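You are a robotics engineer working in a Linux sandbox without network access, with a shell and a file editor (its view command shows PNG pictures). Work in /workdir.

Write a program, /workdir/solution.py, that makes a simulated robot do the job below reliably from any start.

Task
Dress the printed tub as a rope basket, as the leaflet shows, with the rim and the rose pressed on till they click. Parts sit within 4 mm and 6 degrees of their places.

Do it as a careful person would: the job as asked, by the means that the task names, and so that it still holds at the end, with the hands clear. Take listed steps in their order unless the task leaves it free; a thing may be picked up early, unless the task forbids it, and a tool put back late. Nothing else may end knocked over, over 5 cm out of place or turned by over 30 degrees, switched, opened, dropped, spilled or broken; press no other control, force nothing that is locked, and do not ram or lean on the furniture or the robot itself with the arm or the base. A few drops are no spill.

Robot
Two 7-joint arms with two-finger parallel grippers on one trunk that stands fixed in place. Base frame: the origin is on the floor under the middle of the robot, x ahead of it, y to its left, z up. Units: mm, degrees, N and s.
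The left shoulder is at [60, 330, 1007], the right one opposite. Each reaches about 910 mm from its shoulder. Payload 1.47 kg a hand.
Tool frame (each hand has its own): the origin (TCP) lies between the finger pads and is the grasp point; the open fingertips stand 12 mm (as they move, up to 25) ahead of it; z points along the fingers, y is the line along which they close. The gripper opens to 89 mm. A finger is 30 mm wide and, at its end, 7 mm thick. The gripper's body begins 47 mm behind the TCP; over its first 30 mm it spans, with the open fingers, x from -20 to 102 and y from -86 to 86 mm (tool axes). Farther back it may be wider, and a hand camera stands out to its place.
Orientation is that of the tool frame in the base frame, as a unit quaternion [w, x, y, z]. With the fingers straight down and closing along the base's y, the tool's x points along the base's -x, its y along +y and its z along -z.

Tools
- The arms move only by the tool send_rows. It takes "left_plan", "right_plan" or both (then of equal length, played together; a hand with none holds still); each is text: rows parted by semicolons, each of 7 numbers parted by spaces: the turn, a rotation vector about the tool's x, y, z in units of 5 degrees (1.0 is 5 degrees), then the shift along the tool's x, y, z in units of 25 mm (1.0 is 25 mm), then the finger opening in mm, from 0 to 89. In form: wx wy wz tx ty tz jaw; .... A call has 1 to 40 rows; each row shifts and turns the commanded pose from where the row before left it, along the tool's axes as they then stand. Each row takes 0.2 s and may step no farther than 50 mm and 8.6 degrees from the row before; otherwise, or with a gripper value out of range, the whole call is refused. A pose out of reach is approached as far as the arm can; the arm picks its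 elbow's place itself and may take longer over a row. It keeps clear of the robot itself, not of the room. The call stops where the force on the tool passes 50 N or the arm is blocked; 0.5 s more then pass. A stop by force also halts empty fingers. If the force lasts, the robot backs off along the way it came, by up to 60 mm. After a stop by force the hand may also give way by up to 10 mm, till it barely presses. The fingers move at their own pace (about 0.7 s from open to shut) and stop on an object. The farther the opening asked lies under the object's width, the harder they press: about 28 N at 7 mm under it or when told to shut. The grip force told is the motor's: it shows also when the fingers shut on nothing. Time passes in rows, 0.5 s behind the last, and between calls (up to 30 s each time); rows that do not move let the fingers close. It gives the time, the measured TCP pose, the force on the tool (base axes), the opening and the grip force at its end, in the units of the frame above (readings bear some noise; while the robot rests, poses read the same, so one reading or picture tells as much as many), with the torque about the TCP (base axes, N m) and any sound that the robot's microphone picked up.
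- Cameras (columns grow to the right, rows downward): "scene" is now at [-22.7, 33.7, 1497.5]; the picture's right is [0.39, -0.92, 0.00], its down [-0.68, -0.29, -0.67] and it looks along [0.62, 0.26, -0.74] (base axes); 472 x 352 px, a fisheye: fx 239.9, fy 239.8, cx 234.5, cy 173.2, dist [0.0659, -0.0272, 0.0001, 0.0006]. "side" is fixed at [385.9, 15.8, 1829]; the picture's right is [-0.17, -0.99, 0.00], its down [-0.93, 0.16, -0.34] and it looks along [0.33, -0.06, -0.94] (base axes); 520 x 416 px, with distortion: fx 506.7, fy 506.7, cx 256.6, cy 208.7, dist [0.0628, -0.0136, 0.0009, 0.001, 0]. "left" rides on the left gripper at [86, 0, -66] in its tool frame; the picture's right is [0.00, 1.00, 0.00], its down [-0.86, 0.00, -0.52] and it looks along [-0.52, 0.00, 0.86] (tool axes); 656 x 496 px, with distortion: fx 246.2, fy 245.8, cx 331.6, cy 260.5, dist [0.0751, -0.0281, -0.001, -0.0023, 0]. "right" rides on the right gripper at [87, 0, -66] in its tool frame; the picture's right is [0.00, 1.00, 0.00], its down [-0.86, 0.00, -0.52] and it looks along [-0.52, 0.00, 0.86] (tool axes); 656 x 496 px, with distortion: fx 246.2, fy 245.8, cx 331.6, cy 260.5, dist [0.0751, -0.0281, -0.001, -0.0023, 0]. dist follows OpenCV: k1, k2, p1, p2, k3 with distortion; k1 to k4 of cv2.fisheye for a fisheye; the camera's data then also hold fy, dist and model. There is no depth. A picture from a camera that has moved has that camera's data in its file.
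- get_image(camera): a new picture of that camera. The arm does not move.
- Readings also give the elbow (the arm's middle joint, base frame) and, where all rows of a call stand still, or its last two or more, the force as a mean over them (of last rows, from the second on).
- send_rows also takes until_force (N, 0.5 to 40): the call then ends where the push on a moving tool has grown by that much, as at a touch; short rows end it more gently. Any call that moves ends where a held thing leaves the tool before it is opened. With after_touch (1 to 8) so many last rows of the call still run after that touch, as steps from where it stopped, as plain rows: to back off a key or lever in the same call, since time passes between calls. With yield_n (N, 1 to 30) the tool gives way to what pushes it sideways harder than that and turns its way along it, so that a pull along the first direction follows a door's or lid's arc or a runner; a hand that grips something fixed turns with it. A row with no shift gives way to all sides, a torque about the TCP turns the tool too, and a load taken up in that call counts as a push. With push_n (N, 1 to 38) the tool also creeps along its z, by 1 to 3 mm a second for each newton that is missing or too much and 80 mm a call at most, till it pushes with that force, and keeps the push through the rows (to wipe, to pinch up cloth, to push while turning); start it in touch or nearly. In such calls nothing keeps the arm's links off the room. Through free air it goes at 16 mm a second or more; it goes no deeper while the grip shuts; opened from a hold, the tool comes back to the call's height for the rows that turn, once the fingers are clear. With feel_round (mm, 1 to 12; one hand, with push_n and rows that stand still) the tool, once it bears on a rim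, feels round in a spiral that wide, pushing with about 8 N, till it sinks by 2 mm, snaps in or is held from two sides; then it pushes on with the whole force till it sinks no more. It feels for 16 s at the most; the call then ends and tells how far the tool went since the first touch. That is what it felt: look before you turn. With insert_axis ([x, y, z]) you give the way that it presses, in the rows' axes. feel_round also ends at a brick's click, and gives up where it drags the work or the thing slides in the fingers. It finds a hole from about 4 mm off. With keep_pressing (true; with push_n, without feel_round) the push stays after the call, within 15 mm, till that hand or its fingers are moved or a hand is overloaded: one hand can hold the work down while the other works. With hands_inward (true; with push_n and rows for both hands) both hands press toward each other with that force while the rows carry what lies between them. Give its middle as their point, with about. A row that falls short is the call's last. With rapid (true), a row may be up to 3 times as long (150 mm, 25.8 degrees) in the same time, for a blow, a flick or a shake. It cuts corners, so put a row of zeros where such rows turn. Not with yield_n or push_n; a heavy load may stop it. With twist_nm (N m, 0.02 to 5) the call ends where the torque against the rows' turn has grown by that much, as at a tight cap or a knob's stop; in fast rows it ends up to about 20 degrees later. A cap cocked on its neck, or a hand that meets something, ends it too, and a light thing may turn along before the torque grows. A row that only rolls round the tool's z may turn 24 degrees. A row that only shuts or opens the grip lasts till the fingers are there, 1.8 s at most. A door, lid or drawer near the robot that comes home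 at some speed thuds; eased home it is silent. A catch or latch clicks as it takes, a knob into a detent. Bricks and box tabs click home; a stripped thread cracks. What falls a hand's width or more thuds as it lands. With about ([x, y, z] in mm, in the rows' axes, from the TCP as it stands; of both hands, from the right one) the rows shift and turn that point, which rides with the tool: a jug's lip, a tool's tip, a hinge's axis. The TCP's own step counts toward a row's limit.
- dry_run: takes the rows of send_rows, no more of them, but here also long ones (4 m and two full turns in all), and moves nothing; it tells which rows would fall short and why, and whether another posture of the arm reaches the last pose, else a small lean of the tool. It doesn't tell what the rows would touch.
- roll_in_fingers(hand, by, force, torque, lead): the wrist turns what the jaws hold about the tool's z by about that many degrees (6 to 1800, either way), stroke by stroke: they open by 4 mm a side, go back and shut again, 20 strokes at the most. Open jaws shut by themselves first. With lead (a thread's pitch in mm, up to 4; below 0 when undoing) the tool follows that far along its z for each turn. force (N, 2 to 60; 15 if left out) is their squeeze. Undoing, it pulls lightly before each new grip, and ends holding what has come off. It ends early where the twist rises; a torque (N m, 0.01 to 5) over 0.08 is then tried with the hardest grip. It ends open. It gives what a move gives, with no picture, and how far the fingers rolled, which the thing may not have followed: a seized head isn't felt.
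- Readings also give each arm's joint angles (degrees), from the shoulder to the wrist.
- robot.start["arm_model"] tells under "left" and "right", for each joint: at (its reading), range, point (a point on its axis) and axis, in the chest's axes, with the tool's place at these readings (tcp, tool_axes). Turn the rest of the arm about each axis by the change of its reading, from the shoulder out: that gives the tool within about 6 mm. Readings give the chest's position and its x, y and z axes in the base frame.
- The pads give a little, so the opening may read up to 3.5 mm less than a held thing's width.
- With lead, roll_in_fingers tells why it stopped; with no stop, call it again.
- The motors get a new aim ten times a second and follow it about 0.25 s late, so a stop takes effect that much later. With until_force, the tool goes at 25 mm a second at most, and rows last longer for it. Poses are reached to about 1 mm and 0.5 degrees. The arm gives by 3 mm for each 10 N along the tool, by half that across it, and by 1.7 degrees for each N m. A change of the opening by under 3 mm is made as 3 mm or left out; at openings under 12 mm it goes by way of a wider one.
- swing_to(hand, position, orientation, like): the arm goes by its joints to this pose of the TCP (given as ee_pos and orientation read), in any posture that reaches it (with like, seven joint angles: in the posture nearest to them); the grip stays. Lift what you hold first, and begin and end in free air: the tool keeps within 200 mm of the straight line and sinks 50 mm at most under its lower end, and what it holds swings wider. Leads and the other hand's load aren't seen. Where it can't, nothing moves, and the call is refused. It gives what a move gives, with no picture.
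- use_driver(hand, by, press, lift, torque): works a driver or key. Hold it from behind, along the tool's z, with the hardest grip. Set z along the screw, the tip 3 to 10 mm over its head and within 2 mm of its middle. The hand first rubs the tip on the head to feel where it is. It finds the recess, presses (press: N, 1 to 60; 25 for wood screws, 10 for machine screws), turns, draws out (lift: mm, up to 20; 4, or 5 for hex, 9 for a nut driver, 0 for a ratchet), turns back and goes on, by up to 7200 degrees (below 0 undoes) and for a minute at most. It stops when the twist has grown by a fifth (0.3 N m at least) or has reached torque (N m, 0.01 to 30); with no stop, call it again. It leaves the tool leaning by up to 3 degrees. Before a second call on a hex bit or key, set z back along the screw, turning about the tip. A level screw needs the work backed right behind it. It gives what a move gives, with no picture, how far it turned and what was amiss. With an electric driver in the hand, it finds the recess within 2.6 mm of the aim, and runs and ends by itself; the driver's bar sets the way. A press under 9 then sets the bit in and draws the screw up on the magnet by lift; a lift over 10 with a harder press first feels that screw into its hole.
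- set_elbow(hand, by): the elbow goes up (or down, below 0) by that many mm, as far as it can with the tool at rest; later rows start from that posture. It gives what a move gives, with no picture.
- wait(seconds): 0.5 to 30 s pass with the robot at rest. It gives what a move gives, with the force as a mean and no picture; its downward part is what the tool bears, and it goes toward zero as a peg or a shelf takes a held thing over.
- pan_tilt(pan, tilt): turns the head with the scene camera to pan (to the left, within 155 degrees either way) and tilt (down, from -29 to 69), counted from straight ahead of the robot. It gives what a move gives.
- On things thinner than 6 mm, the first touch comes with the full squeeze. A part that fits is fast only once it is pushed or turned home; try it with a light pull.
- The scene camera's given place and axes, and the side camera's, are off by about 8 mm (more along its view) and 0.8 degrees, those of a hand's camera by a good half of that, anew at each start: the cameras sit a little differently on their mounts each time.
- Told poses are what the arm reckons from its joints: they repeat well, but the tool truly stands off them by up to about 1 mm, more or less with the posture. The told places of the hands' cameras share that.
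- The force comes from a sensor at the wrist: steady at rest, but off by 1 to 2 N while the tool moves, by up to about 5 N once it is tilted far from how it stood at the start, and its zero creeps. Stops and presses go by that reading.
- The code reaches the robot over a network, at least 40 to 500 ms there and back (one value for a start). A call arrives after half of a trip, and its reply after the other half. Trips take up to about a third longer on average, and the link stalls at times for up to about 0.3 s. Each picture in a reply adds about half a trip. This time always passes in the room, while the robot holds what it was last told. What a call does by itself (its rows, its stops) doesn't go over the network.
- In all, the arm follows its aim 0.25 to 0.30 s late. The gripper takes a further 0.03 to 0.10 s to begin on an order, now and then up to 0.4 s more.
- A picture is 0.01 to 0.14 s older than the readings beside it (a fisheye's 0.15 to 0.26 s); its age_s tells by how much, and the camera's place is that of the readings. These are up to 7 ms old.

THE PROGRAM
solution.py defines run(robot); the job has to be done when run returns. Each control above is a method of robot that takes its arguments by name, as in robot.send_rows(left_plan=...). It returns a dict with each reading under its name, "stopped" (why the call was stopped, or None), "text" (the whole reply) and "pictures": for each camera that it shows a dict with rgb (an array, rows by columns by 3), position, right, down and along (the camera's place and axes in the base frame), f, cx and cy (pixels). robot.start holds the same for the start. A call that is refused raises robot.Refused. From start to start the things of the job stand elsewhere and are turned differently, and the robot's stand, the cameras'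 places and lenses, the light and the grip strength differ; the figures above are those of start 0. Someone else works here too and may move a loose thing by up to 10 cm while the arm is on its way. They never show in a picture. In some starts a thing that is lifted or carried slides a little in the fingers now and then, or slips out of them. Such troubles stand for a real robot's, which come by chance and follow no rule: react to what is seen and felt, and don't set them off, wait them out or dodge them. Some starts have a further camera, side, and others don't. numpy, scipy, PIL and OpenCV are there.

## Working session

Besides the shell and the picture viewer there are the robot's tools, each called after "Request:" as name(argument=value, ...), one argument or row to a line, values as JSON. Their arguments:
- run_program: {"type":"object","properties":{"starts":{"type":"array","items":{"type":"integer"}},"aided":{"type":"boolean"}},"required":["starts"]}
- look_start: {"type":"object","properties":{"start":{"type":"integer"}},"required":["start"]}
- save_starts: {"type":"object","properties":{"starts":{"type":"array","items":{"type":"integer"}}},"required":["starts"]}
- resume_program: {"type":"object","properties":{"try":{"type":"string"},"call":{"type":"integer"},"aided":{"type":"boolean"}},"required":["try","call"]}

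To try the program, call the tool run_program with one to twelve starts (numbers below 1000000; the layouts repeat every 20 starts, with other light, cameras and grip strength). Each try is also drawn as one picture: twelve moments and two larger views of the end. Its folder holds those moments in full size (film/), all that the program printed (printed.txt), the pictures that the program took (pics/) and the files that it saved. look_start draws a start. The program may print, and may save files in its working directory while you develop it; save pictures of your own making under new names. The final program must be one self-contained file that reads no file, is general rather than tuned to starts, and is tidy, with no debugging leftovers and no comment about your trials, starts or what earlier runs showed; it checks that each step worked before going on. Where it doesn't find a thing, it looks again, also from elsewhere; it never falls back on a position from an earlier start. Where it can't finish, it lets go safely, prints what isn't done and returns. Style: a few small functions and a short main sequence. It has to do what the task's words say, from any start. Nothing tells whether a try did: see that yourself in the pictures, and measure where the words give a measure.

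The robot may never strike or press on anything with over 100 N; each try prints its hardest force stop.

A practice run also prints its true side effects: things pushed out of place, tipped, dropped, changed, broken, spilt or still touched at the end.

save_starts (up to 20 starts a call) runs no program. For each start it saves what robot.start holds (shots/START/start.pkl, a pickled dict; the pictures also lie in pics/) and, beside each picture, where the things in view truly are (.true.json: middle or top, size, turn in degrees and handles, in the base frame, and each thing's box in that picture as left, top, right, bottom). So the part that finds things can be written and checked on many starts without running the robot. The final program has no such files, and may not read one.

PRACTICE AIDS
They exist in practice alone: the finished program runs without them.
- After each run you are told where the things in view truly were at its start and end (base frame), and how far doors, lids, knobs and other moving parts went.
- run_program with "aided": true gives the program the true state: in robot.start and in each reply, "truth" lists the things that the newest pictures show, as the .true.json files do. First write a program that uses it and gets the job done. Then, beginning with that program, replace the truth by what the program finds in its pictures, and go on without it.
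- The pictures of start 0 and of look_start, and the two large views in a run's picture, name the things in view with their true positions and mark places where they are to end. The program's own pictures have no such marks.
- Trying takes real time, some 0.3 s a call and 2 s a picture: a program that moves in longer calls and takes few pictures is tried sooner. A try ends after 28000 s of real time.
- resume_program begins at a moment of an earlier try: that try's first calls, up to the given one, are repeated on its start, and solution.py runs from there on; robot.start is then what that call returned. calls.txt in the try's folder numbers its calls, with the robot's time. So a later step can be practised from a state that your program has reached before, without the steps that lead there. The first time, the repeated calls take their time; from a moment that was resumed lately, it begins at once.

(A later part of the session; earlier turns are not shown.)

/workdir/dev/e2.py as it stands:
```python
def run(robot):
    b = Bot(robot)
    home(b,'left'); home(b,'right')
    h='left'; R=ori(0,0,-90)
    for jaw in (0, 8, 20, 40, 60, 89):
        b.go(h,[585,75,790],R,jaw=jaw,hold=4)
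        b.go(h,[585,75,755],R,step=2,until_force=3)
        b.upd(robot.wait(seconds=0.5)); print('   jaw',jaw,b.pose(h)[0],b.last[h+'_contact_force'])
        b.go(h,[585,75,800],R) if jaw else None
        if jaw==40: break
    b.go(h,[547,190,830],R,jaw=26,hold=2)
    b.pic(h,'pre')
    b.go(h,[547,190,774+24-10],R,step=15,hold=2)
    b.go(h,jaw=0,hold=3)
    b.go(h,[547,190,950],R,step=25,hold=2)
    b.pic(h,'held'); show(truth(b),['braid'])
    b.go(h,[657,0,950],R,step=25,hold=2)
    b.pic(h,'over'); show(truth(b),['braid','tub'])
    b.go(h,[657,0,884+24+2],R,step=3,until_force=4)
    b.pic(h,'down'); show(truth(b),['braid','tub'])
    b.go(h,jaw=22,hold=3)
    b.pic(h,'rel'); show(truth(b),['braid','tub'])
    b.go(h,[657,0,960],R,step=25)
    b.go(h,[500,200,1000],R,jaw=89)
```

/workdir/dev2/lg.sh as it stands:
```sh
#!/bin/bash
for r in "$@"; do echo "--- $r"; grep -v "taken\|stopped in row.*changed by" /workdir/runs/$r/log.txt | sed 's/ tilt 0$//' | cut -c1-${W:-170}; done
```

```bash
cd /workdir/dev2 && W=110 ./lg.sh 042_start40 | grep -v "== step\|tub #\|survey\| grasp \[\|picked" | awk '/rose #/{l=$0; next} {if(l)print l; l=""; print}' | head -60
```

```text
--- 042_start40
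451    rose #2 [591.5 -18.8 748.7] None err [ 4.5  1.2 -0.3]
476      right [620.5 -12.2 963.2] F -0.3 w 39.1 ['heard: thud'] 
484 DROPPED rose 90
494    rose #6 [628.5 -11.9 748.7] None err [ 0.5  1.1 -0.3]
494    rose grasp right [620.9 -13.5 781.4] -30
540    rose #9 [ 595.5 -343.5  748.7] None err [-1.5  0.5 -0.3]
540 STOOD [1]
544    rose #11 [ 602.9 -336.4  748.7] 86 err [ 5.9  7.6 -0.3]
569      right [680.4 -80.4 962.8] F -0.7 w 39.1 ['heard: thud'] 
577 DROPPED rose 88
586    rose #15 [686.6 -80.3 748.7] None err [-1.4  1.7 -0.3]
586    rose grasp right [682.8 -87.  781.4] -30
630    rose #18 [ 590.4 -347.9  748.7] None err [ 0.4  1.1 -0.3]
630 STOOD [1]
634    rose #20 [ 596.2 -342.4  748.7] 85 err [ 6.2  6.6 -0.3]
668 DROPPED rose 10
678    rose #24 [719.3 -22.8 890.7] 101 err [-0.7  3.2 -3.3] tilt 80
678    rose grasp right [719.1 -38.3 923.4] 35
719    rose #27 [ 595.5 -347.7  748.7] None err [-0.5  2.3 -0.3]
719 STOOD [1]
722    rose #29 [ 601.9 -342.4  748.7] 87 err [ 5.9  7.6 -0.3]
758 DROPPED rose 52
768    rose #33 [702.4 -42.2 890.7] None err [ 1.4  5.8 -2.3]
768    rose grasp right [699.8 -45.1 922.2] 15
804    rose #36 [ 587.4 -348.   748.7] None err [-0.6  2.  -0.3]
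804 STOOD [1]
808    rose #38 [ 593.  -343.2  748.7] 85 err [ 5.   6.8 -0.3]
842 DROPPED rose 35
852    rose #42 [704.9 -29.8 890.7] None err [-0.1 -0.8 -2.3]
852    rose grasp right [702.2 -32.8 922.2] 15
889    rose #45 [ 590.3 -345.3  748.7] None err [ 0.3  2.7 -0.3]
915    held rose [ 1.6  0.1 -0.   0.   0. ] 0.74 err [ 0.4  0.4 -0.6] tilt 1
917    held rose [ 1.  -0.1  0.   0.   0. ] 0.70 err [-0.5 -0.   0.1] tilt 1
929      right [706.5   2.8 934.1] F 14.7 w 30.7 ['heard: snap'] 
931    press True [706.2   2.8 934.5]
```

```bash
cd /workdir/dev2; ls; cat core.py
```

```text
core.py
core_v1.py
core_v2.py
dbg.py
e1.py
e2.py
e3.py
e4.py
e5.py
lg.sh
mk.sh
mkstate.py
mkstep.py
off.py
res.py
show.py
sm.sh
states.py
t1.py
t10.py
t11.py
t12.py
t13.py
t14.py
t15.py
t16.py
t17.py
t18.py
t18b.py
t19.py
t2.py
t20.py
t21.py
t22.py
t23.py
t3.py
t4.py
t5.py
t6.py
t7.py
t8.py
t9.py
t9b.py
x1.py
"""Dresses the printed tub as a rope basket, guided by the two hand cameras.

Lengths are in mm and angles in degrees. A pose of a round thing is (x, y, z, tilt about x,
tilt about y) of the middle of its underside.
"""
from collections import namedtuple
from itertools import product

import cv2
import numpy as np
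from scipy.ndimage import binary_closing, maximum_filter
from scipy.spatial.transform import Rotation

ORDER = ['braid', 'braid', 'plait', 'pearl', 'plait', 'braid', 'rim', 'lid', 'rose']
HOOPS = ORDER[:6]
PRESSED = {'rim': (89, 138), 'rose': (14, 186)}  # opening of the pressing fingers, height of the part's top
UP, FLAT = np.array([0., 0, 1]), np.array([1., 1, 0])
RANDOM = np.random.default_rng(0)

# An outline is a list of circles: radius, height on the side toward the camera, height on the
# far side (NONE where it is hidden), and how the colour inside differs from that outside.
WARM, RED, DARK = np.array([[7, 0, -7], [2, -2, 0], [-1.5, -1.5, -1.5]])
ANY, NONE = None, np.nan
BARE_TUB = [(44.5, 134.7, 134.8, DARK), (45.4, NONE, 134.4, ANY)]
TUB_WITH_RIM = [(57.6, 126.6, 133.6, RED), (46.6, 138, 133, -RED)]
TUB_UNDER_LID = [(56.5, 132, NONE, RED), (46.5, 139, NONE, -RED)]
TUB_WITH_LID = [(8.3, 142.1, 154.3, WARM), (54.8, 136.6, NONE, -RED), (56.5, 131, NONE, RED)]
TUB_WITH_ROSE = [(11.6, 166.7, 178.3, RED), *TUB_WITH_LID[1:]]
HELD_ROSE = [(9.6, 8.6, NONE, RED), (11.5, -0.3, NONE, DARK)]
TOPS = [BARE_TUB] * 7 + [TUB_WITH_RIM, TUB_WITH_LID, TUB_WITH_ROSE]  # before each step, and at the end
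TUB_FOOT, PRINT_TOP, LID_TOP, TUB_TOP = 8, 112, 142, 165

# The fingers take a part `pinch` from its axis, their tips `grip` over its underside, where it is
# `width` thick. It meets the tub `meets` over the board and then sinks freely by `sinks`.
Part = namedtuple('Part', 'height radius pinch grip width meets sinks outline')
PARTS = {
    'braid': Part(25, 59, 54, 15, 9, 135, 15, [(58.1, 3.1, 22, WARM), (57.9, 3, 22.5, -DARK), (50.2, 21.7, 0.6, -WARM)]),
    'plait': Part(12, 59, 54, 5, 9, 135, 5, [(58.2, 2.3, 8.6, WARM), (57.8, 3, 8.6, -DARK), (50.5, 10.2, 0.5, -WARM)]),
    'pearl': Part(14, 59, 54, 6, 9, 135, 6, [(58.7, 5.3, 8.4, WARM), (57.3, 3.5, 9, -DARK), (50.7, 11.6, 0, -WARM)]),
    'rim': Part(16, 58, 51, 6, 13, 135, 4, [(56.7, 9, 13, RED), (45.5, 14.7, 11.8, -RED)]),
    'lid': Part(32, 56, 0, 18, 18, 138, 7, [(55.4, 6.4, 10.5, WARM), (55.3, 8.6, 10.8, -DARK), (8.2, 10.7, 23.7, WARM)]),
    'rose': Part(27, 16, 0, 6, 31, 163, 6.3, [(11.6, 10.7, 22.3, RED)]),
}
Found = namedtuple('Found', 'score kind pose')
SIDEWAYS = [4, 4, 0, 0, 0]  # how far a fit may stray for a level thing at a known height

# The hand, in its tool frame.
FINGERTIP = np.array([0, 0, 24.4])
MOUNT = np.array([86.3, 0, -65.7])
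MOUNT_AXES = np.array([[0, 1, 0], [-0.8561, 0, -0.5169], [-0.5169, 0, 0.8561]])
BODY = np.hstack([box.reshape(3, -1) for box in (np.mgrid[-36:36:3j, -50:50:4j, -47:-180:5j],  # housing
                                                 np.mgrid[-55:110:6j, -18:18:2j, -70:-120:2j],  # what is mounted on it
                                                 np.mgrid[-20:20:2j, -74:74:2j, -47:-75:2j])]).T  # finger links
LOOKOUTS = [(600, 300), (690, 270), (540, 170), (650, 370)]
HOVER, CARRY = 22, 45


class Mishap(Exception):
    """A step did not work out and has to be tried again."""


def turn(axis, degrees):
    return Rotation.from_euler(axis, degrees, degrees=True).as_matrix()


def attitude(heading, lean=0, roll=0):
    """Fingers down, their tips leaning toward the heading, rolled about their own axis."""
    return turn('z', heading) @ turn('y', 180 - lean) @ turn('z', roll)


def azimuth(vector):
    return np.degrees(np.arctan2(vector[1], vector[0]))


def wrap(degrees):
    return (degrees + 180) % 360 - 180


def apart(a, b):
    """Distance as seen from above."""
    return np.linalg.norm(a[..., :2] - b[..., :2], axis=-1)


def clear_above(pos, tub):
    """The place over this one where the fingers pass above the tub."""
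    return pos * FLAT + (tub[2] + 215) * UP


def frames(poses):
    return Rotation.from_rotvec(poses[..., 3:5] @ np.eye(2, 3), degrees=True).as_matrix()


def spokes(count):
    angles = np.linspace(0, 2 * np.pi, count, endpoint=False)
    return np.stack([np.cos(angles), np.sin(angles), 0 * angles], 1)


# ---------------------------------------------------------------- seeing

class View:
    """A picture in log colours, with the place and axes of its camera."""

    def __init__(self, picture, eye, axes):
        self.picture, self.eye, self.axes = picture, eye, axes
        self.log = np.log(cv2.GaussianBlur(picture['rgb'].astype(np.float32), (0, 0), 0.7) + 8)

    def pixels(self, points):
        lens, k = self.picture, [float(v) for v in self.picture['dist']]
        x, y, z = np.moveaxis(((points - self.eye) @ self.axes.T).astype(np.float32), -1, 0)
        x, y = x / np.maximum(z, 1), y / np.maximum(z, 1)
        r2 = np.minimum(x * x + y * y, 3)
        scale = 1 + r2 * (k[0] + r2 * k[1]) + 2 * (k[2] * y + k[3] * x)
        return (np.float32(lens['f'] * (x * scale + k[3] * r2) + lens['cx']),
                np.float32(lens['fy'] * (y * scale + k[2] * r2) + lens['cy']))

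    def colour(self, points):
        return cv2.remap(self.log, *self.pixels(points), cv2.INTER_LINEAR, borderValue=[np.nan] * 3)

    def contrast(self, inner, outer, hue):
        """How clearly the inner points differ from the outer ones by this hue, from -1 to 1."""
        change = self.colour(inner) - self.colour(outer)
        amount = 3 * np.linalg.norm(change, axis=-1) if hue is ANY else change @ hue
        return np.nan_to_num(amount / (1 + abs(amount)))


def match(view, outline, poses, gap, count=72):
    """The mean contrast across each circle of the outline (rows) at each pose (columns)."""
    axes, scores = frames(poses), []
    out = spokes(count) @ axes.transpose(0, 2, 1)
    facing = np.einsum('nki,ni->nk', out, view.eye - poses[:, :3])
    for radius, near, far, hue in outline:
        z = np.where(facing > radius, near, far)
        used = np.isfinite(z)
        points = poses[:, None, :3] + radius * out + np.nan_to_num(z)[..., None] * axes[:, None, :, 2]
        scores.append((used * view.contrast(points - gap * out, points + gap * out, hue)).sum(1) / (used.sum(1) + 1))
    return np.array(scores)


def search(score, guess, spread, gaps=(3, 0.8), rounds=18):
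    """Cross-entropy search for the best score, sampling ever closer to the edges."""
    mean, cov = np.array(guess, float), np.diag(np.square(spread, dtype=float))
    for gap in np.geomspace(*gaps, rounds):
        tries = RANDOM.multivariate_normal(mean, cov, 200)
        best = tries[np.argsort(-score(tries, gap))[:25]]
        cov = 0.3 * cov + 0.7 * (best - mean).T @ (best - mean) / len(best)
        mean = best.mean(0)
    return mean


def fit(view, outline, guess, spread):
    """The best pose near the guess and its score, in which no circle may be missing.

    The z of the guess is that of the lowest point, so that a tilt lifts the middle."""
    guess, scale = np.r_[guess, 0, 0][:5], np.maximum(spread, 0.1)

    def rested(poses):
        return poses + outline[0][0] * np.sin(np.radians(np.hypot(poses[:, 3:4], poses[:, 4:]))) * np.eye(5)[2]

    def score(poses, gap):
        return match(view, outline, rested(poses), gap).mean(0) - 0.002 * np.log1p(((poses - guess) / scale) ** 2).sum(1)

    pose = rested(search(score, guess, spread)[None])
    circles = match(view, outline, pose, 1.5)
    return pose[0], min(circles.mean(), 3 * circles.min())


def best(fits):
    return max(fits, key=lambda result: result[1])


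def scan(view, outline, heights, count):
    """The likeliest level poses of an outline at these heights, anywhere before the robot."""
    poses = np.moveaxis(np.meshgrid(heights, np.r_[400:850:5.5], np.r_[-600:600:5.5], indexing='ij'), 0, -1)
    poses = poses @ np.eye(5)[[2, 0, 1]]
    scores = np.array([match(view, outline, layer.reshape(-1, 5), 3, 20).mean(0) for layer in poses])
    scores = scores.reshape(poses.shape[:3])
    scores[scores < maximum_filter(scores, 7)] = -1
    return list(poses.reshape(-1, 5)[np.argsort(-scores, None)[:count]])


def calibrate(pictures):
    """The camera's true place and axes on the hand, from the outline of the open fingers."""
    sides = [([15, 51.5, -1], [15, 51.5, 11], [0, 1, 0]), ([15, 52.5, -17], [15, 52.5, -6], [0, 1, 0]),
             ([15, 46.5, 11.7], [15, 50.5, 11.7], [0, 0, 1]), ([-12, 44.3, 11.9], [12, 44.3, 11.9], [0, -1, 0]),
             ([-13.9, 44.3, -18], [-13.9, 44.3, 9], [0, -1, 0])]
    points = np.vstack([np.linspace(a, b, 8) * [1, s, 1] for a, b, _ in sides for s in (1, -1)])
    out = np.vstack([np.tile(normal, (8, 1)) * [1, s, 1] for _, _, normal in sides for s in (1, -1)])
    view = View(dict(pictures[0], rgb=np.max([p['rgb'] for p in pictures], 0)), MOUNT, MOUNT_AXES)

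    def score(errors, gap):
        seen = points + np.cross(np.radians(errors[:, None, 3:]), points - MOUNT) - errors[:, None, :3]
        return view.contrast(seen - gap * out, seen + gap * out, DARK / 3).mean(1) - 0.006 * (errors[:, 3:] ** 2).sum(1)

    grid = np.mgrid[-20:21:1.5, -16:17:1.5, -24:25:1.5].reshape(3, -1).T @ np.eye(3, 6)
    errors = np.array([search(score, guess, [1.5, 1.5, 1.5, 0.3, 0.3, 0.3], (2, 0.6), 30)
                       for guess in grid[np.argsort(-score(grid, 1.5))[:4]]])
    error = errors[np.argmax(score(errors, 0.6))]
    twist = Rotation.from_rotvec(error[3:], degrees=True).as_matrix()
    return MOUNT + error[:3] @ twist, MOUNT_AXES @ twist


def beaded(view, pose):
    """Whether a hoop shows the rhythm of the 26 pearls."""
    light = view.colour((pose[:3] + (58 * spokes(240) + 7 * UP) @ frames(pose).T)[None])[0].mean(-1)
    rhythm = abs(np.fft.rfft(np.nan_to_num(light, nan=np.nan_to_num(light).mean())))
    return rhythm[25:28].max() > 4 * np.median(rhythm[16:36])


def beside_tub(view, pose, part, tub):
    """Whether a part at this pose would be neither in the tub's place nor hidden behind it."""
    sight = np.linspace(pose[:3], view.eye, 40)
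    return apart(pose, tub) > part.radius + 40 and all((apart(sight, tub) > 62) | (sight[:, 2] > tub[2] + 150))


def survey(views, kinds, tub, give=0, guesses=()):
    """The loose parts of these kinds that the views show, the surest first."""
    found, kept = [], []
    for view, kind in product(views, dict.fromkeys(kinds)):
        part, tilt = PARTS[kind], 4 * (kind != 'rose')
        for guess in [*guesses, *scan(view, part.outline, [tub[2]], 4)]:
            pose, score = fit(view, part.outline, guess, [5, 5, give, tilt, tilt])
            sure = score > {'rim': 0.35, 'rose': 0.28}.get(kind, 0.2)
            if sure and beside_tub(view, pose, part, tub) and (kind not in HOOPS or beaded(view, pose) == (kind == 'pearl')):
                found.append(Found(score + (kind == 'rim'), kind, pose))
    for new in sorted(found, key=lambda f: -f.score):
        if all(apart(new.pose, f.pose) > 25 for f in kept) and sum(f.kind == new.kind for f in kept) < kinds.count(new.kind):
            kept.append(new)
    return kept


def covered_height(view, tub):
    """How far up the tub its green and yellow print is hidden by hoops."""
    tub, heights = fit(view, BARE_TUB, tub, [3, 3, 0, 0, 0])[0][:3], np.arange(TUB_FOOT, PRINT_TOP)
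    front = spokes(72)[np.r_[-7:8]] @ turn('z', azimuth(view.eye - tub)).T
    printed = view.colour(tub + 50 * front + heights[:, None, None] * UP) @ [-1, 2, -1] > 0.35
    return min(heights[printed.mean(1) > 0.5], default=PRINT_TOP)


def find_rose(views, tub, near, within):
    """The loose rose, on the board or on the lid: the nearest red and green spot of its size.

    Gives the place under its middle and the heading of its green base, or None if that is hidden."""
    spots = []
    for view, level in product(views, (0, LID_TOP)):
        points = np.moveaxis(np.mgrid[400:830, -450:450, 15:16], 0, -1)[:, :, 0] + (tub[2] + level) * UP
        colour = view.colour(points)
        red, green, blue = np.moveaxis(colour - np.nanmedian(colour, (0, 1)), -1, 0)
        bloom, base = red - green > 0.42, green - np.maximum(red, blue) > 0.13
        allowed = apart(points, tub) < 53 if level else apart(points, tub) > 60
        count, labels, stats, _ = cv2.connectedComponentsWithStats(np.uint8(binary_closing(bloom | base, np.ones((7, 7))) & allowed))
        for spot in (labels == n for n in range(1, count) if stats[n, 4] > 240 and max(stats[n, 2:4]) < 65):
            middle, stem = points[spot].mean(0), points[spot & base]
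            if bloom[spot].any() and apart(middle, near) < within and (level or beside_tub(view, middle, PARTS['rose'], tub)):
                spots.append((middle - 15 * UP, azimuth(stem.mean(0) - middle) if len(stem) > 100 else None))
    if not spots:
        raise Mishap('the rose is not to be seen')
    return min(spots, key=lambda spot: apart(spot[0], near))


# ---------------------------------------------------------------- moving

class Hand:
    def __init__(self, robot, side):
        self.robot, self.side, self.sign, self.jaw = robot, side, 1 if side == 'left' else -1, 89
        self.shoulder = np.array([60., 330 * self.sign, 1007])
        self.mount = self.gripped = None
        self.read(robot.start)

    def read(self, reply):
        self.pos = np.array(reply[self.side + '_ee_pos'], float)
        self.rot = Rotation.from_quat(np.roll(reply[self.side + '_orientation'], -1)).as_matrix()
        self.width, self.push = reply[self.side + '_gripper_width'], reply[self.side + '_contact_force'][2]
        self.stopped, self.snapped = bool(reply.get('stopped')), 'snap' in reply['text']

    def bearing(self, pos):
        return azimuth(pos - self.shoulder)

    def roll(self, pos, rot):
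        """Roughly the angle of the last wrist joint."""
        return wrap(azimuth(rot[:, 1]) + 90 - self.bearing(pos))

    def reaches(self, pos, rot):
        x, y, z = pos - 247 * rot[:, 2] - self.shoulder
        return np.hypot(np.hypot(x, z) - 76, y) < 638 and abs(self.roll(pos, rot)) < 166

    def move(self, pos=None, rot=None, jaw=None, step=40, rest=1, touch=None):
        """Goes straight to a pose, or till it touches with that force, turning the way the wrist allows."""
        pos, rot = self.pos if pos is None else pos, self.rot if rot is None else rot
        self.jaw = self.jaw if jaw is None else jaw
        spin = self.bearing(pos) + self.roll(pos, rot) - self.bearing(self.pos) - self.roll(self.pos, self.rot)
        tilt = Rotation.from_matrix(self.rot.T @ turn('z', -spin) @ rot)
        count = min(40 - rest, 1 + int(max(np.linalg.norm(pos - self.pos) / step, (abs(spin) + np.degrees(tilt.magnitude())) / 8)))
< truncated lines 338-398 >
... the middle of its underside, and the tool's axes."""
    rot = attitude(heading, lean, 90 * hand.sign) if part.pinch else attitude(heading, 16 + lean)
    return turn('z', heading) @ [-part.pinch, 0, part.grip] - rot @ FINGERTIP, rot


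def room(pos, rot, opening, tub, others):
    """The least clearance of the gripper from the tub and of the fingertips from other parts."""
    tips = pos + (FINGERTIP + [[x, y * (opening / 2 + 7), 0] for x in (-15, 0, 15) for y in (-1, 1)]) @ rot.T
    body = np.vstack([pos + BODY @ rot.T, tips])
    gaps = [*apart(body[body[:, 2] < tub[2] + TUB_TOP], tub) - 62]
    return min(gaps + [apart(tips, other.pose).min() - PARTS[other.kind].radius for other in others])


def home_heading(hand, part, tub, side):
    """The heading at which the hand reaches over the tub most easily, to this side of the wrist's end stop."""
    return hand.bearing(tub) + (0 if part.pinch else 27 * side)


def plan_route(hand, part, pose, heading, tub):
    """The tool's poses from the grasp, low over the board and up beside the tub, to over its top."""
    offset, rot = grasp(hand, part, heading)
    home = home_heading(hand, part, tub, -np.sign(hand.roll(pose[:3] + offset, rot)))
    top = (tub[2] + part.meets + HOVER) * UP
    for lean in range(5):  # a slight lean, where the arm needs it to reach
        top_offset, top_rot = grasp(hand, part, home + np.clip(wrap(heading - home), -10, 10), lean)
        if hand.reaches(tub * FLAT + top + top_offset, top_rot):
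            break
    axes, lifted = frames(pose), pose[:3] + CARRY * UP
    beside = tub * FLAT + (pose[:3] - tub) * FLAT * min(1, 160 / apart(pose, tub))
    return [(pose[:3] + axes @ offset, axes @ rot), (lifted + axes @ offset, axes @ rot),
            (beside + lifted[2] * UP + offset, rot), (beside + top + offset, rot), (tub * FLAT + top + top_offset, top_rot)]


def choose_grasp(hands, kind, parts, tub):
    """The part, hand and heading that leave room to spare and turn the part least."""
    part, options = PARTS[kind], []
    for target, hand, change in product([f for f in parts if f.kind == kind], hands, range(-180, 180, 10)):
        heading, others = home_heading(hand, part, tub, hand.sign) + change, [f for f in parts if f is not target]
        route = plan_route(hand, part, target.pose, heading, tub)
        clearance = min(room(*route[0], part.width + 18, tub, others), room(*route[2], part.width, tub, []))
        if all(hand.reaches(*pose) for pose in route) and clearance > -10:
            crossing = max(0, hand.sign * (tub[1] - target.pose[1]))
            options.append((abs(change) + 20 * max(0, 6 - clearance) + crossing - 100 * target.score, target, hand, heading))
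    if not options:
        raise Mishap('no %s is in sight and reach' % kind)
    return min(options, key=lambda option: option[0])[1:]


def choose_rose_grasp(hands, place, heading, tub):
    """The hand and pose for a stray rose, and the lean to set it down with: tipped upright if that can be, else as it is."""
    options, level = [], place[2] - tub[2]
    for hand, change, lean in product(hands, range(-180, 180, 12), (15, 30, 0, -15, -30, -45, -60)):
        rot, square = attitude((heading or 0) + change, lean), heading is not None and abs(change) <= 12 and lean >= 0
        pos = place + 9 * (rot[:, 2] + square * rot[:, 0]) * FLAT + (4 + 15 * abs(rot[2, 0])) * UP - rot @ FINGERTIP
        clearance = room(pos, rot, 50, tub - level * UP, [Found(1, 'rose', tub)])  # on the lid, only the peg is in the way
        if hand.reaches(pos, rot) and hand.reaches(clear_above(pos, tub), rot) and clearance > 0:
            cost = (abs(change) if square else 200 + abs(lean)) + 5 * max(0, 8 - clearance) + apart(pos, hand.shoulder) / 20
            options.append((cost, hand, (pos, rot), 65 * square - lean))
    if not options:
        raise Mishap('the rose is out of reach')
    return min(options, key=lambda option: option[0])[1:]


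# ---------------------------------------------------------------- the job

class Job:
    def __init__(self, hands):
        self.hands, self.step, self.tub = hands, 0, None
        self.places, self.levels, self.snapped = [], [], set()

    @property
    def kind(self):
        return ORDER[self.step]

    @property
    def stack(self):
        """The height of the hoops on the tub once this step is done."""
        return TUB_FOOT + sum(PARTS[kind].height for kind in HOOPS[:self.step + 1])

    def nearest_hand(self, pos):
        return min(self.hands, key=lambda hand: apart(hand.shoulder, pos))

    def look_round(self, attempt):
        for hand in self.hands:
            if hand.mount is None:
                hand.wake()
            if attempt:
                hand.go_to_lookout(attempt)
        return [hand.look() for hand in self.hands]

    def find_board(self, views):
        """The height of the board, from the red rim that lies on it."""
        outline = PARTS['rim'].outline
        pose, score = best(fit(view, outline, guess, [6, 6, 12, 0, 0])
                           for view in views for guess in scan(view, outline, np.r_[640:860:25], 2))
        if score < 0.5:
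            raise Mishap('the rim is not to be seen')
        self.tub = pose[2] * UP

    def sees_tub(self, views, outline, least):
        """Whether the tub's top shows this outline, at its last place or elsewhere. Notes where."""
        pose, score = best(fit(view, outline, self.tub, SIDEWAYS) for view in views)
        if score < 0.4:
            pose, score = best(fit(view, outline, guess, SIDEWAYS)
                               for view in views for guess in [self.tub, *scan(view, outline, [self.tub[2]], 3)])
        if score > least:
            self.tub = pose[:3]
        return score > least

    def find_tub(self, views, outline):
        if not self.sees_tub(views, outline, 0.3):
            raise Mishap('the tub is not to be seen')

    def in_place(self, views):
        """Whether the part of this step sits on the tub."""
        if self.kind not in HOOPS:
            return self.sees_tub(views, TOPS[self.step + 1], 0.4)
        self.find_tub(views, BARE_TUB)
        return min(covered_height(view, self.tub) for view in views) > min(PRINT_TOP, self.stack) - 5.5

    def approach(self, hand, target, heading):
        """Hovers over the part, looking again till it lies where it is expected. Gives the route."""
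        part = PARTS[target.kind]
        pos, rot = plan_route(hand, part, target.pose, heading, self.tub)[0]
        hand.move(clear_above(pos, self.tub), rot, part.width + 18, rest=0)
        pos, rot = plan_route(hand, part, target.pose, heading, self.tub)[1]
        hand.move(pos - part.grip * UP, rot, rest=2)
        guess = np.r_[target.pose[:2], self.tub[2], target.pose[3:]]
        seen = survey([hand.look()], ORDER[self.step:], self.tub, 2.5 * (target.kind != 'rose'), [guess])
        pose = next((f.pose for f in seen if f.kind == target.kind and apart(f.pose, target.pose) < 15), None)
        if pose is None:
            raise Mishap('the %s is not where it was' % target.kind)
        if np.hypot(*pose[3:]) < 3 and abs(pose[2] - self.tub[2]) < 5:
            pose[2:] = self.tub[2], 0, 0
            self.places.append(pose[:3])
        return plan_route(hand, part, pose, heading, self.tub)

    def pick(self, hand, pose):
        pos, rot = pose
        hand.move(pos - 25 * rot[:, 2], rot, step=15)
        hand.move(pos, rot, step=5, rest=2, touch=5)
        if np.linalg.norm(hand.pos - pos) > 3:
            raise Mishap('the fingers met something')
        hand.move(jaw=0, rest=3)
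        hand.gripped = hand.width
        if abs(hand.width - PARTS[self.kind].width) > 4.5:
            raise Mishap('the grasp is not right')

    def aim(self, hand, held):
        """Where the hand has to be for the held part to meet the tub, from a look at both."""
        view, under = hand.look(), hand.pos + hand.rot @ held
        self.find_tub([view], TUB_UNDER_LID if self.kind == 'lid' else TOPS[self.step])
        if self.kind == 'rose':
            under, score = fit(view, HELD_ROSE, under, [1.5, 1.5, 0, 0, 0])
            if score < 0.5 or abs(hand.width - hand.gripped) > 0.6:
                raise Mishap('the rose has turned in the fingers')
        return hand.pos + self.tub + PARTS[self.kind].meets * UP - under[:3]

    def seat(self, hand, hover):
        """Centres the held part over the tub and lowers it, feeling whether it goes in."""
        part, (pos, rot) = PARTS[self.kind], hover
        held = rot.T @ (self.tub + (part.meets + HOVER) * UP - pos)
        hand.move(pos, rot, rest=2)
        for probe in ([0, 0, 0], [0, 0, 0], [2, 0, 0], [-2, 0, 0], [0, 2, 0], [0, -2, 0]):
            meets = self.aim(hand, held)
            if self.kind == 'rose':
                hand.move(meets + 4 * UP, rot, step=8, rest=2)
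                meets = self.aim(hand, held)
            hand.move(meets + probe + (4 if self.kind == 'rose' else 8) * UP, rot, step=15)
            hand.move(meets + probe - (part.sinks + 4) * UP, rot, step=1.5, touch=4)
            sunk = meets[2] - hand.pos[2]
            if sunk > part.sinks / 2:
                if self.kind in HOOPS and hand.stopped:  # the inner finger stands on the tub's lip
                    self.levels.append(self.tub[2] + part.sinks - sunk - 0.5)
                    self.tub[2] = np.median(self.levels)
                if self.kind != 'rose':
                    return hand.move(hand.pos + (2.5 + max(0, sunk - part.sinks)) * UP)
                if hand.press():
                    return self.snapped.add('rose')
            hand.move(hand.pos * FLAT + pos[2] * UP, step=5, rest=2)
        raise Mishap('the %s does not go on' % self.kind)

    def put_on(self, parts):
        """Fetches the part of this step and sets it on the tub."""
        target, hand, heading = choose_grasp(self.hands, self.kind, parts, self.tub)
        passed = []
        try:
            route = self.approach(hand, target, heading)
            self.pick(hand, route[0])
            for pose, following in zip(route, route[1:]):
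                passed.append(pose)
                hand.move(*following, step=25, rest=0)
            self.seat(hand, route[-1])
        except Mishap:
            if passed and hand.width > 3:
                put_back(hand, passed)
            raise
        finally:
            hand.withdraw(self.tub[2])

    def stand_rose(self, place, heading):
        """Takes up a fallen or hemmed-in rose and sets it down on a place that another part has left."""
        hand, (pos, rot), lean = choose_rose_grasp(self.hands, place, heading, self.tub)
        free = min(self.places, key=lambda p: apart(p, hand.shoulder))
        tipped = attitude(hand.bearing(free) - 30 * hand.sign, lean, 180)
        try:
            hand.move(clear_above(pos, self.tub), rot, 50)
            self.pick(hand, (pos, rot))
            hand.move(clear_above(pos, self.tub), rot, step=25, rest=0)
            hand.move(clear_above(free, self.tub), tipped, step=25, rest=0)
            hand.move(free + 60 * UP, tipped, step=25)
            hand.move(free + 22 * UP, tipped, step=1.5, touch=3)
        finally:
            hand.withdraw(self.tub[2])

    def fetch_rose(self, views):
        """Looks at the rose from straight above, where only a fallen one shows its base, and deals with it."""
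        place, _ = find_rose(views, self.tub, self.tub, 450)
        hand = self.nearest_hand(place)
        rot = attitude(hand.bearing(place), 20, 180)
        hand.move(clear_above(place - rot @ MOUNT, self.tub), rot, rest=2)
        view = hand.look()
        hand.go_to_lookout()
        place, heading = find_rose([view], self.tub, place, 30)
        if heading is None and apart(place, self.tub) > 110:
            self.put_on([Found(1, 'rose', np.r_[place, 0, 0])])
        else:
            self.stand_rose(place, heading)

    def poke(self, hand, outline, jaw, aside, high, low):
        """Lowers the rear edge of the fingertips at the tub, between two heights, till it touches."""
        rot = attitude(-15 * hand.sign, 15, 180)
        hand.move(self.tub + [-12, 0, high + 70], rot, jaw, rest=2)
        self.find_tub([hand.look()], outline)
        pos = self.tub - rot @ [-15, aside * hand.sign, 12 if jaw == 89 else FINGERTIP[2]]
        hand.move(pos + high * UP, rot, step=15)
        hand.move(pos + low * UP, rot, step=2, touch=4)

    def press_home(self):
        """Presses the rim or the rose, which lies in its place, till it snaps."""
        hand, (jaw, top) = self.hands[0 if self.tub[1] > -20 else 1], PRESSED[self.kind]
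        try:
            self.poke(hand, TOPS[self.step + 1], jaw, 0, top + 9, top - 5)
            if not hand.press():
                raise Mishap('the %s does not snap' % self.kind)
            self.snapped.add(self.kind)
        finally:
            hand.withdraw(self.tub[2])

    def sweep(self):
        """Strokes down either side of the tub with a finger, to free a hoop that hangs there."""
        for hand in self.hands:
            try:
                self.poke(hand, BARE_TUB, 40, 33.5, 150, max(75, self.stack + 2))
            finally:
                hand.withdraw(self.tub[2])

    def work(self, attempt):
        """Looks at how things stand and does the next thing that is due."""
        views = self.look_round(attempt)
        if self.tub is None:
            self.find_board(views)
        while self.in_place(views):
            if self.kind in PRESSED and self.kind not in self.snapped:
                return self.press_home()
            self.step += 1
            if self.step == len(ORDER):
                return
        self.find_tub(views, TOPS[self.step])
        if self.kind == 'rose':
            return self.fetch_rose(views)
        parts = survey(views, ORDER[self.step:], self.tub)
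        loose = [part for part in parts if part.kind == self.kind]
        if self.kind in HOOPS and len(loose) < ORDER[self.step:].count(self.kind) and attempt < 3:
            self.sweep()
            raise Mishap('a %s hoop was neither loose nor in its place' % self.kind)
        self.put_on(parts)


def put_back(hand, route):
    """Carries a held part back along its route and lowers it till it touches."""
    for pos, rot in route[:0:-1]:
        hand.move(pos, rot, step=25)
    hand.move(route[0][0] - 2 * UP, route[0][1], step=3, touch=4)


def run(robot):
    job, tries, lookout = Job([Hand(robot, 'left'), Hand(robot, 'right')]), [], 0
    while job.step < len(ORDER) and tries.count(job.step) < 12:
        tries.append(job.step)
        try:
            job.work(lookout)
            lookout = 0
        except (Mishap, robot.Refused) as mishap:
            print('Trying again:', mishap)
            lookout += 1
    print('Not done: ' + ', '.join(ORDER[job.step:]) if job.step < len(ORDER) else 'The basket is dressed.')
```

```bash
cd /workdir/dev2; for f in mk.sh x1.py e3.py e4.py dbg.py sm.sh lg.sh show.py mkstep.py; do echo "=== $f"; cat $f; done; head -c 600 states.py
```

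```text
=== mk.sh
#!/bin/bash
cd /workdir/dev2; cat core.py dbg.py "$@" > ../solution.py
=== x1.py

def load_state(robot):
    import glob
    st=STATES[min(STATES,key=lambda k:abs(STATES[k]['t']-robot.start['time']))]
    hands=[Hand(robot,'left'),Hand(robot,'right')]
    for h in hands:
        h.mount=tuple(np.array(a) for a in st[h.side]); h.jaw=0 if h.width<40 else 89
    job=Job(hands); job.tub=np.array(st['tub']); job.step=st['step']; job.places=[np.array([602,y,job.tub[2]]) for y in (340,-340,190,-190)]; job.snapped={'rim'} if job.step>6 else set()
    return hands,job
def tr(k):
    t=[t for t in G['truth'] if t[0]==k]; return (t[0][1],t[0][2]) if t else None

def run(robot):
    hands,job=load_state(robot); tries,lookout=[],0
    prelude(robot,hands,job)
    while job.step < min(len(ORDER),UPTO) and tries.count(job.step) < 10:
        tries.append(job.step)
        try:
            job.work(lookout); lookout = 0
        except (Mishap, robot.Refused) as mishap:
            P('Trying again:', mishap); lookout += 1
    print('step',job.step)
UPTO=9
def prelude(*a): pass
=== e3.py

# practice: let go of the part of this step at a fraction of the way over the tub
def drop(job,frac,dz=0):
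    views=job.look_round(0)
    if job.kind=='rose':
        parts=[Found(1,'rose',np.r_[find_rose(views,job.tub,job.tub,450)[0],0,0])]
    else:
        job.find_tub(views,TOPS[job.step]); parts=survey(views,ORDER[job.step:],job.tub)
    target,hand,heading=choose_grasp(job.hands,job.kind,parts,job.tub)
    route=job.approach(hand,target,heading); job.pick(hand,route[0])
    try:
        for p in route[1:4]: hand.move(*p,step=25,rest=0)
        a,b=route[3][0],route[4][0]; u=(b-a)/np.linalg.norm(b-a)
        hand.move(b-frac*u,route[4][1],step=25,rest=0)
        hand.move(jaw=hand.width+8,rest=3)
    except Mishap as m: P('slipped by itself')
    hand.withdraw(job.tub[2]); P('DROPPED',job.kind,frac)
def prelude(robot,hands,job):
    for d in DROPS:
        drop(job,d); look=0
        if d is DROPS[-1]: break
        if job.kind!='rose':
            for h in hands: h.look()
            continue
        put=Job.put_on; done=[]
        Job.put_on=lambda s,p:done.append(1)
        for i in range(5):
            try: job.work(look); look=0
            except Mishap as m: P('Trying again:',m); look+=1
            if done or job.step>8: break
        Job.put_on=put; P('STOOD',done)
        if not done: raise SystemExit
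        for h in hands: h.go_to_lookout()
=== e4.py
DROPS=[90,88,10,52,35]
=== dbg.py


# ======== development harness
import pickle, time as _time
np.set_printoptions(precision=1, suppress=True, linewidth=170)
NM={'braid hoop':'braid','plait hoop':'plait','pearl hoop':'pearl','satin rim':'rim','coiled tub lid':'lid','rose knob':'rose','printed tub':'tub'}
HT=dict(braid=25,plait=12,pearl=14,rim=16,lid=32,rose=27,tub=135)
G=dict(t=0,truth=[],job=None,n=0,log=open('log.txt','w'))
def P(*a):
    print('%.0f'%G['t'],*a,file=G['log']); G['log'].flush()
def things(T): return [(NM[t['name']],np.array([*t['centre'][:2],(t['foot_top_z'][0]+t['foot_top_z'][1]-HT[NM[t['name']]])/2]),t['tilt']) for t in T or [] if t['name'] in NM]
def versus(kind,pose):
    c=[t for t in G['truth'] if t[0]==kind]
    if not c: return '?'
    t=min(c,key=lambda t:np.linalg.norm(t[1]-pose[:3])); return 'err %s tilt %s'%(pose[:3]-t[1],t[2])
_read=Hand.read
def read(s,r):
    _read(s,r); G['t']=r['time']; s.rep=r
    ex=[l[:170 if 'reach' in l else 75] for l in r['text'].split('\n') if l and not l.startswith(('time','left_','right_','chest','head','left joints','right joints','truth','stops so far'))]
    if ex and r['time']>0: P('    ',s.side,s.pos,'F %.1f'%s.push,'w',s.width,ex,r[s.side+'_joint angles'] if 'reach' in r['text'] else '')
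Hand.read=read
def picture(s):
    r=s.robot.get_image(camera=s.side); G['truth']=things(r.get('truth'))+[t for t in G['truth'] if s.side=='right' and s.pos[2]>1000]; G['n']+=1
    j=G['job']
    pickle.dump(dict(pic=r['pictures'][s.side],truth=r.get('truth'),pose=(s.pos,s.rot),side=s.side,width=s.width,mount=s.mount,tub=None if j is None or j.tub is None else j.tub.copy(),step=j and j.step),
        open('%03d_%s_%s.pkl'%(G['n'],s.side[0],(ORDER+['end'])[j.step] if s.mount else 'cal'),'wb'))
    return r['pictures'][s.side]
Hand.picture=picture
def wrapf(owner,name,after):
    f=globals()[name] if owner is None else getattr(owner,name)
    def g(*a,**k):
        try: r=f(*a,**k)
        except Mishap as m: P('  ',name,'MISHAP',m); raise
        after(r,*a,**k); return r
    if owner is None: globals()[name]=g
    else: setattr(owner,name,g)
_init=Job.__init__
def init(s,*a): _init(s,*a); G['job']=s
Job.__init__=init
_fit=fit
def fit(v,o,g,s):
    r=_fit(v,o,g,s); G['last']=r
    if o is HELD_ROSE: P('   held rose',r[0]-np.r_[g,0,0],'%.2f'%r[1],versus('rose',r[0]))
    return r
_best=best
def best(f):
    G['last']=_best(f); return G['last']
wrapf(Hand,'wake',lambda r,s:P('   mount',s.side,s.mount[0]-MOUNT,Rotation.from_matrix(MOUNT_AXES.T@s.mount[1]).as_rotvec(degrees=True)))
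wrapf(None,'survey',lambda r,v,k,*a:P('   survey #%d'%G['n'],' | '.join('%s %s %.2f%s'%(f.kind,f.pose if f.kind==k[0] else f.pose[:2].round(),f.score,' '+versus(f.kind,f.pose) if f.kind==k[0] and len(v)==1 else '') for f in r)))
_cov=covered_height
def covered_height(*a):
    r=_cov(*a); G['cov']=G.get('cov',[])[-1:]+[int(r)]; return r
wrapf(None,'choose_grasp',lambda r,*a:P('   grasp',r[0].pose[:2],r[1].side,round(r[2])))
wrapf(Job,'find_board',lambda r,s,*a:P('   board',s.tub))
wrapf(Job,'find_tub',lambda r,s,*a:P('   tub #%d'%G['n'],s.tub,'%.2f'%G['last'][1],versus('tub',s.tub)))
wrapf(Job,'in_place',lambda r,s,*a:P('== step',s.step,s.kind,'in place',r,(G['cov'],s.stack) if s.kind in HOOPS else '%s %.2f'%(G['last'][0][:3]-s.tub,G['last'][1])))
wrapf(Job,'pick',lambda r,s,h,route:P('   picked',h.width,h.pos-route[0]))
wrapf(None,'find_rose',lambda r,*a:P('   rose #%d'%G['n'],r[0],r[1] and round(r[1]),versus('rose',r[0])))
wrapf(None,'choose_rose_grasp',lambda r,*a:P('   rose grasp',r[0].side,r[1][0],r[2]))
wrapf(Job,'poke',lambda r,s,h,*a:P('   poke',h.side,h.pos,a[1:]))
for n in ('approach','seat','put_on','press_home','sweep','stand_rose'): wrapf(Job,n,lambda *a:None)
wrapf(Hand,'press',lambda r,s:P('   press',r,s.pos))
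=== sm.sh
#!/bin/bash
# short summary of runs
for r in /workdir/runs/$1*; do echo "--- ${r##*/}: $(tr '\n' '|' < $r/printed.txt | sed 's/Trying again: //g' | cut -c1-${W:-400})"; awk '/picked/{t=$1} /left the tool/{print "    slip after", $1-t, "s at", $2,$3,$4,$5,$6,k} /== step/{k=$5}' $r/log.txt; done
=== lg.sh
#!/bin/bash
for r in "$@"; do echo "--- $r"; grep -v "taken\|stopped in row.*changed by" /workdir/runs/$r/log.txt | sed 's/ tilt 0$//' | cut -c1-${W:-170}; done
=== show.py
import sys
from off import *
# usage: show.py out cols scale pat [pat..]  crops around tub if TUB env
import os
out,cols,sc=sys.argv[1],int(sys.argv[2]),float(sys.argv[3])
ims=[]
for pat in sys.argv[4:]:
  for v in load(pat):
    im=(255*(v.picture['rgb']/255.)**.75).astype(np.uint8)
    k=os.environ.get('AT')
    if k:
        t=[t for t in v.things if t[0]==k]
        c=(t[0][1] if t else v.d['tub'])+(70*UP if k=='tub' else 0)
        u,w=v.pixels(c); h=int(os.environ.get('H',80))
        im=cv2.getRectSubPix(im,(2*h,2*h),(float(u),float(w)))
    im=cv2.resize(im,None,fx=sc,fy=sc,interpolation=cv2.INTER_CUBIC)
    cv2.putText(im,v.name[4:],(4,14),0,.45,(255,255,0),1,cv2.LINE_AA); ims.append(im)
while len(ims)%cols: ims.append(ims[0]*0)
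cv2.imwrite('/workdir/v/'+out,np.vstack([np.hstack(ims[i:i+cols]) for i in range(0,len(ims),cols)])[...,::-1])
=== mkstep.py
# mkstep.py run step [run step..]: state just before the lookout pictures at which that step begins
import sys,glob,pickle,re
S={}
for run,step in zip(sys.argv[1::2],sys.argv[2::2]):
    D='/workdir/runs/'+run; step=int(step)
    t=float([l for l in open(D+'/log.txt') if '== step %d'%step in l][0].split()[0])
    calls=[l.split() for l in open(D+'/calls.txt')]
    c=[c for c in calls if float(c[1])<=t+.6 and c[3]!='get_image'][-1]
    F=[pickle.load(open(f,'rb')) for f in sorted(glob.glob(D+'/*.pkl'))]
    d=[d for d in F if d['step']==step and d['tub'] is not None][0]
    s=dict(t=float(c[1]),tub=d['tub'].tolist(),step=step)
    for side in ('left','right'): s[side]=[x.tolist() for x in [d for d in F if d['side']==side][-1]['mount']]
    S[run,step]=s; print(run,step,'call',c[0])
open('/workdir/dev2/states.py','w').write('\nSTATES=%r\n'%S)

STATES={('033_start40', 8): {'t': 451.3, 'tub': [715.3996995344293, 3.3133402589595193, 748.7437511728969], 'step': 8, 'left': [[86.27616638773901, -0.15281460768411226, -67.23221045825198], [[0.005574112638810287, 0.999984251603315, 0.0006525439813087218], [-0.8572166527723246, 0.005114376349229596, -0.5150206533376795], [-0.5150158799436347, 0.002311411565573702, 0.8572316610942797]]], 'right': [[84.06335893077936, -3.2493883687642566, -58.18724730428352], [[-0.002013851447790276, 0.9999520748265103, 0.009580837776714358], [-0.8568889926614982, 0.0032142045977399127, -0.5155809763212437], [
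```

```bash
cd /workdir/dev2; sed -n 255,335p core.py; wc -l core.py; cat e2.py; ls /workdir/runs | tail -20; ls /workdir/start0/pics
```

```text
    if not spots:
        raise Mishap('the rose is not to be seen')
    return min(spots, key=lambda spot: apart(spot[0], near))


# ---------------------------------------------------------------- moving

class Hand:
    def __init__(self, robot, side):
        self.robot, self.side, self.sign, self.jaw = robot, side, 1 if side == 'left' else -1, 89
        self.shoulder = np.array([60., 330 * self.sign, 1007])
        self.mount = self.gripped = None
        self.read(robot.start)

    def read(self, reply):
        self.pos = np.array(reply[self.side + '_ee_pos'], float)
        self.rot = Rotation.from_quat(np.roll(reply[self.side + '_orientation'], -1)).as_matrix()
        self.width, self.push = reply[self.side + '_gripper_width'], reply[self.side + '_contact_force'][2]
        self.stopped, self.snapped = bool(reply.get('stopped')), 'snap' in reply['text']

    def bearing(self, pos):
        return azimuth(pos - self.shoulder)

    def roll(self, pos, rot):
        """Roughly the angle of the last wrist joint."""
        return wrap(azimuth(rot[:, 1]) + 90 - self.bearing(pos))

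    def reaches(self, pos, rot):
        x, y, z = pos - 247 * rot[:, 2] - self.shoulder
        return np.hypot(np.hypot(x, z) - 76, y) < 638 and abs(self.roll(pos, rot)) < 166

    def move(self, pos=None, rot=None, jaw=None, step=40, rest=1, touch=None):
        """Goes straight to a pose, or till it touches with that force, turning the way the wrist allows."""
        pos, rot = self.pos if pos is None else pos, self.rot if rot is None else rot
        self.jaw = self.jaw if jaw is None else jaw
        spin = self.bearing(pos) + self.roll(pos, rot) - self.bearing(self.pos) - self.roll(self.pos, self.rot)
        tilt = Rotation.from_matrix(self.rot.T @ turn('z', -spin) @ rot)
        count = min(40 - rest, 1 + int(max(np.linalg.norm(pos - self.pos) / step, (abs(spin) + np.degrees(tilt.magnitude())) / 8)))
        path = [turn('z', spin * t) @ self.rot @ Rotation.from_rotvec(t * tilt.as_rotvec()).as_matrix()
                for t in np.linspace(0, 1, count + 1)]
        rows = [[*Rotation.from_matrix(a.T @ b).as_rotvec(degrees=True) / 5, *(pos - self.pos) @ a / count / 25]
                for a, b in zip(path, path[1:])] + [[0] * 6] * rest
        plan = '; '.join(' '.join('%.4f' % value for value in [*row, self.jaw]) for row in rows)
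        self.read(self.robot.send_rows(**{self.side + '_plan': plan}, **({'until_force': touch} if touch else {})))
        if self.jaw == 0 and self.width < 3:
            raise Mishap('the fingers are empty')
        if not touch and np.linalg.norm(pos - self.pos) > 8:
            raise Mishap('the %s hand fell short' % self.side)

    def go_to_lookout(self, number=0, swing=False):
        x, y = LOOKOUTS[number % len(LOOKOUTS)]
        pos, rot = np.array([x, y * self.sign, 1010.]), turn('x', -15 * self.sign) @ attitude(0, 20, 180)
        if swing:
            quaternion = np.roll(Rotation.from_matrix(rot).as_quat(), 1)
            self.read(self.robot.swing_to(hand=self.side, position=pos.tolist(), orientation=quaternion.tolist(),
                                          like=[0, 0, 0, 110, 0, 50, 0]))
        self.move(pos, rot, 89, rest=2)

    def picture(self):
        return self.robot.get_image(camera=self.side)['pictures'][self.side]

    def look(self):
        eye, axes = self.mount
        return View(self.picture(), self.pos + self.rot @ eye, axes @ self.rot.T)

    def wake(self):
        """Goes to the lookout and calibrates the camera on the way."""
        pictures = [self.robot.start['pictures'][self.side]]
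        for number in (1, 0):
            self.go_to_lookout(number, swing=number == 1)
            pictures.append(self.picture())
        self.mount = calibrate(pictures)

    def withdraw(self, board):
        """Lets go, rises clear of everything and returns to the lookout."""
        if self.jaw == 0:
            self.move(jaw=self.width + 15, rest=2)
        try:
            self.move(self.pos + max(15, board + 215 - self.pos[2]) * UP, step=25, rest=0)
            self.go_to_lookout()
        except Mishap:
649 core.py
UPTO=3
032_start39
033_start33
033_start40
033_start41
033_start43
033_start44
033_start45
033_start46
033_start47
033_start48
033_start49
034_start41
035_start41
036_start41
037_start41
038_start41
039_start40
040_start40
041_start40
042_start40
000_left.json
000_left.png
000_right.json
000_right.png
000_scene.json
000_scene.png
000_side.json
000_side.png
```

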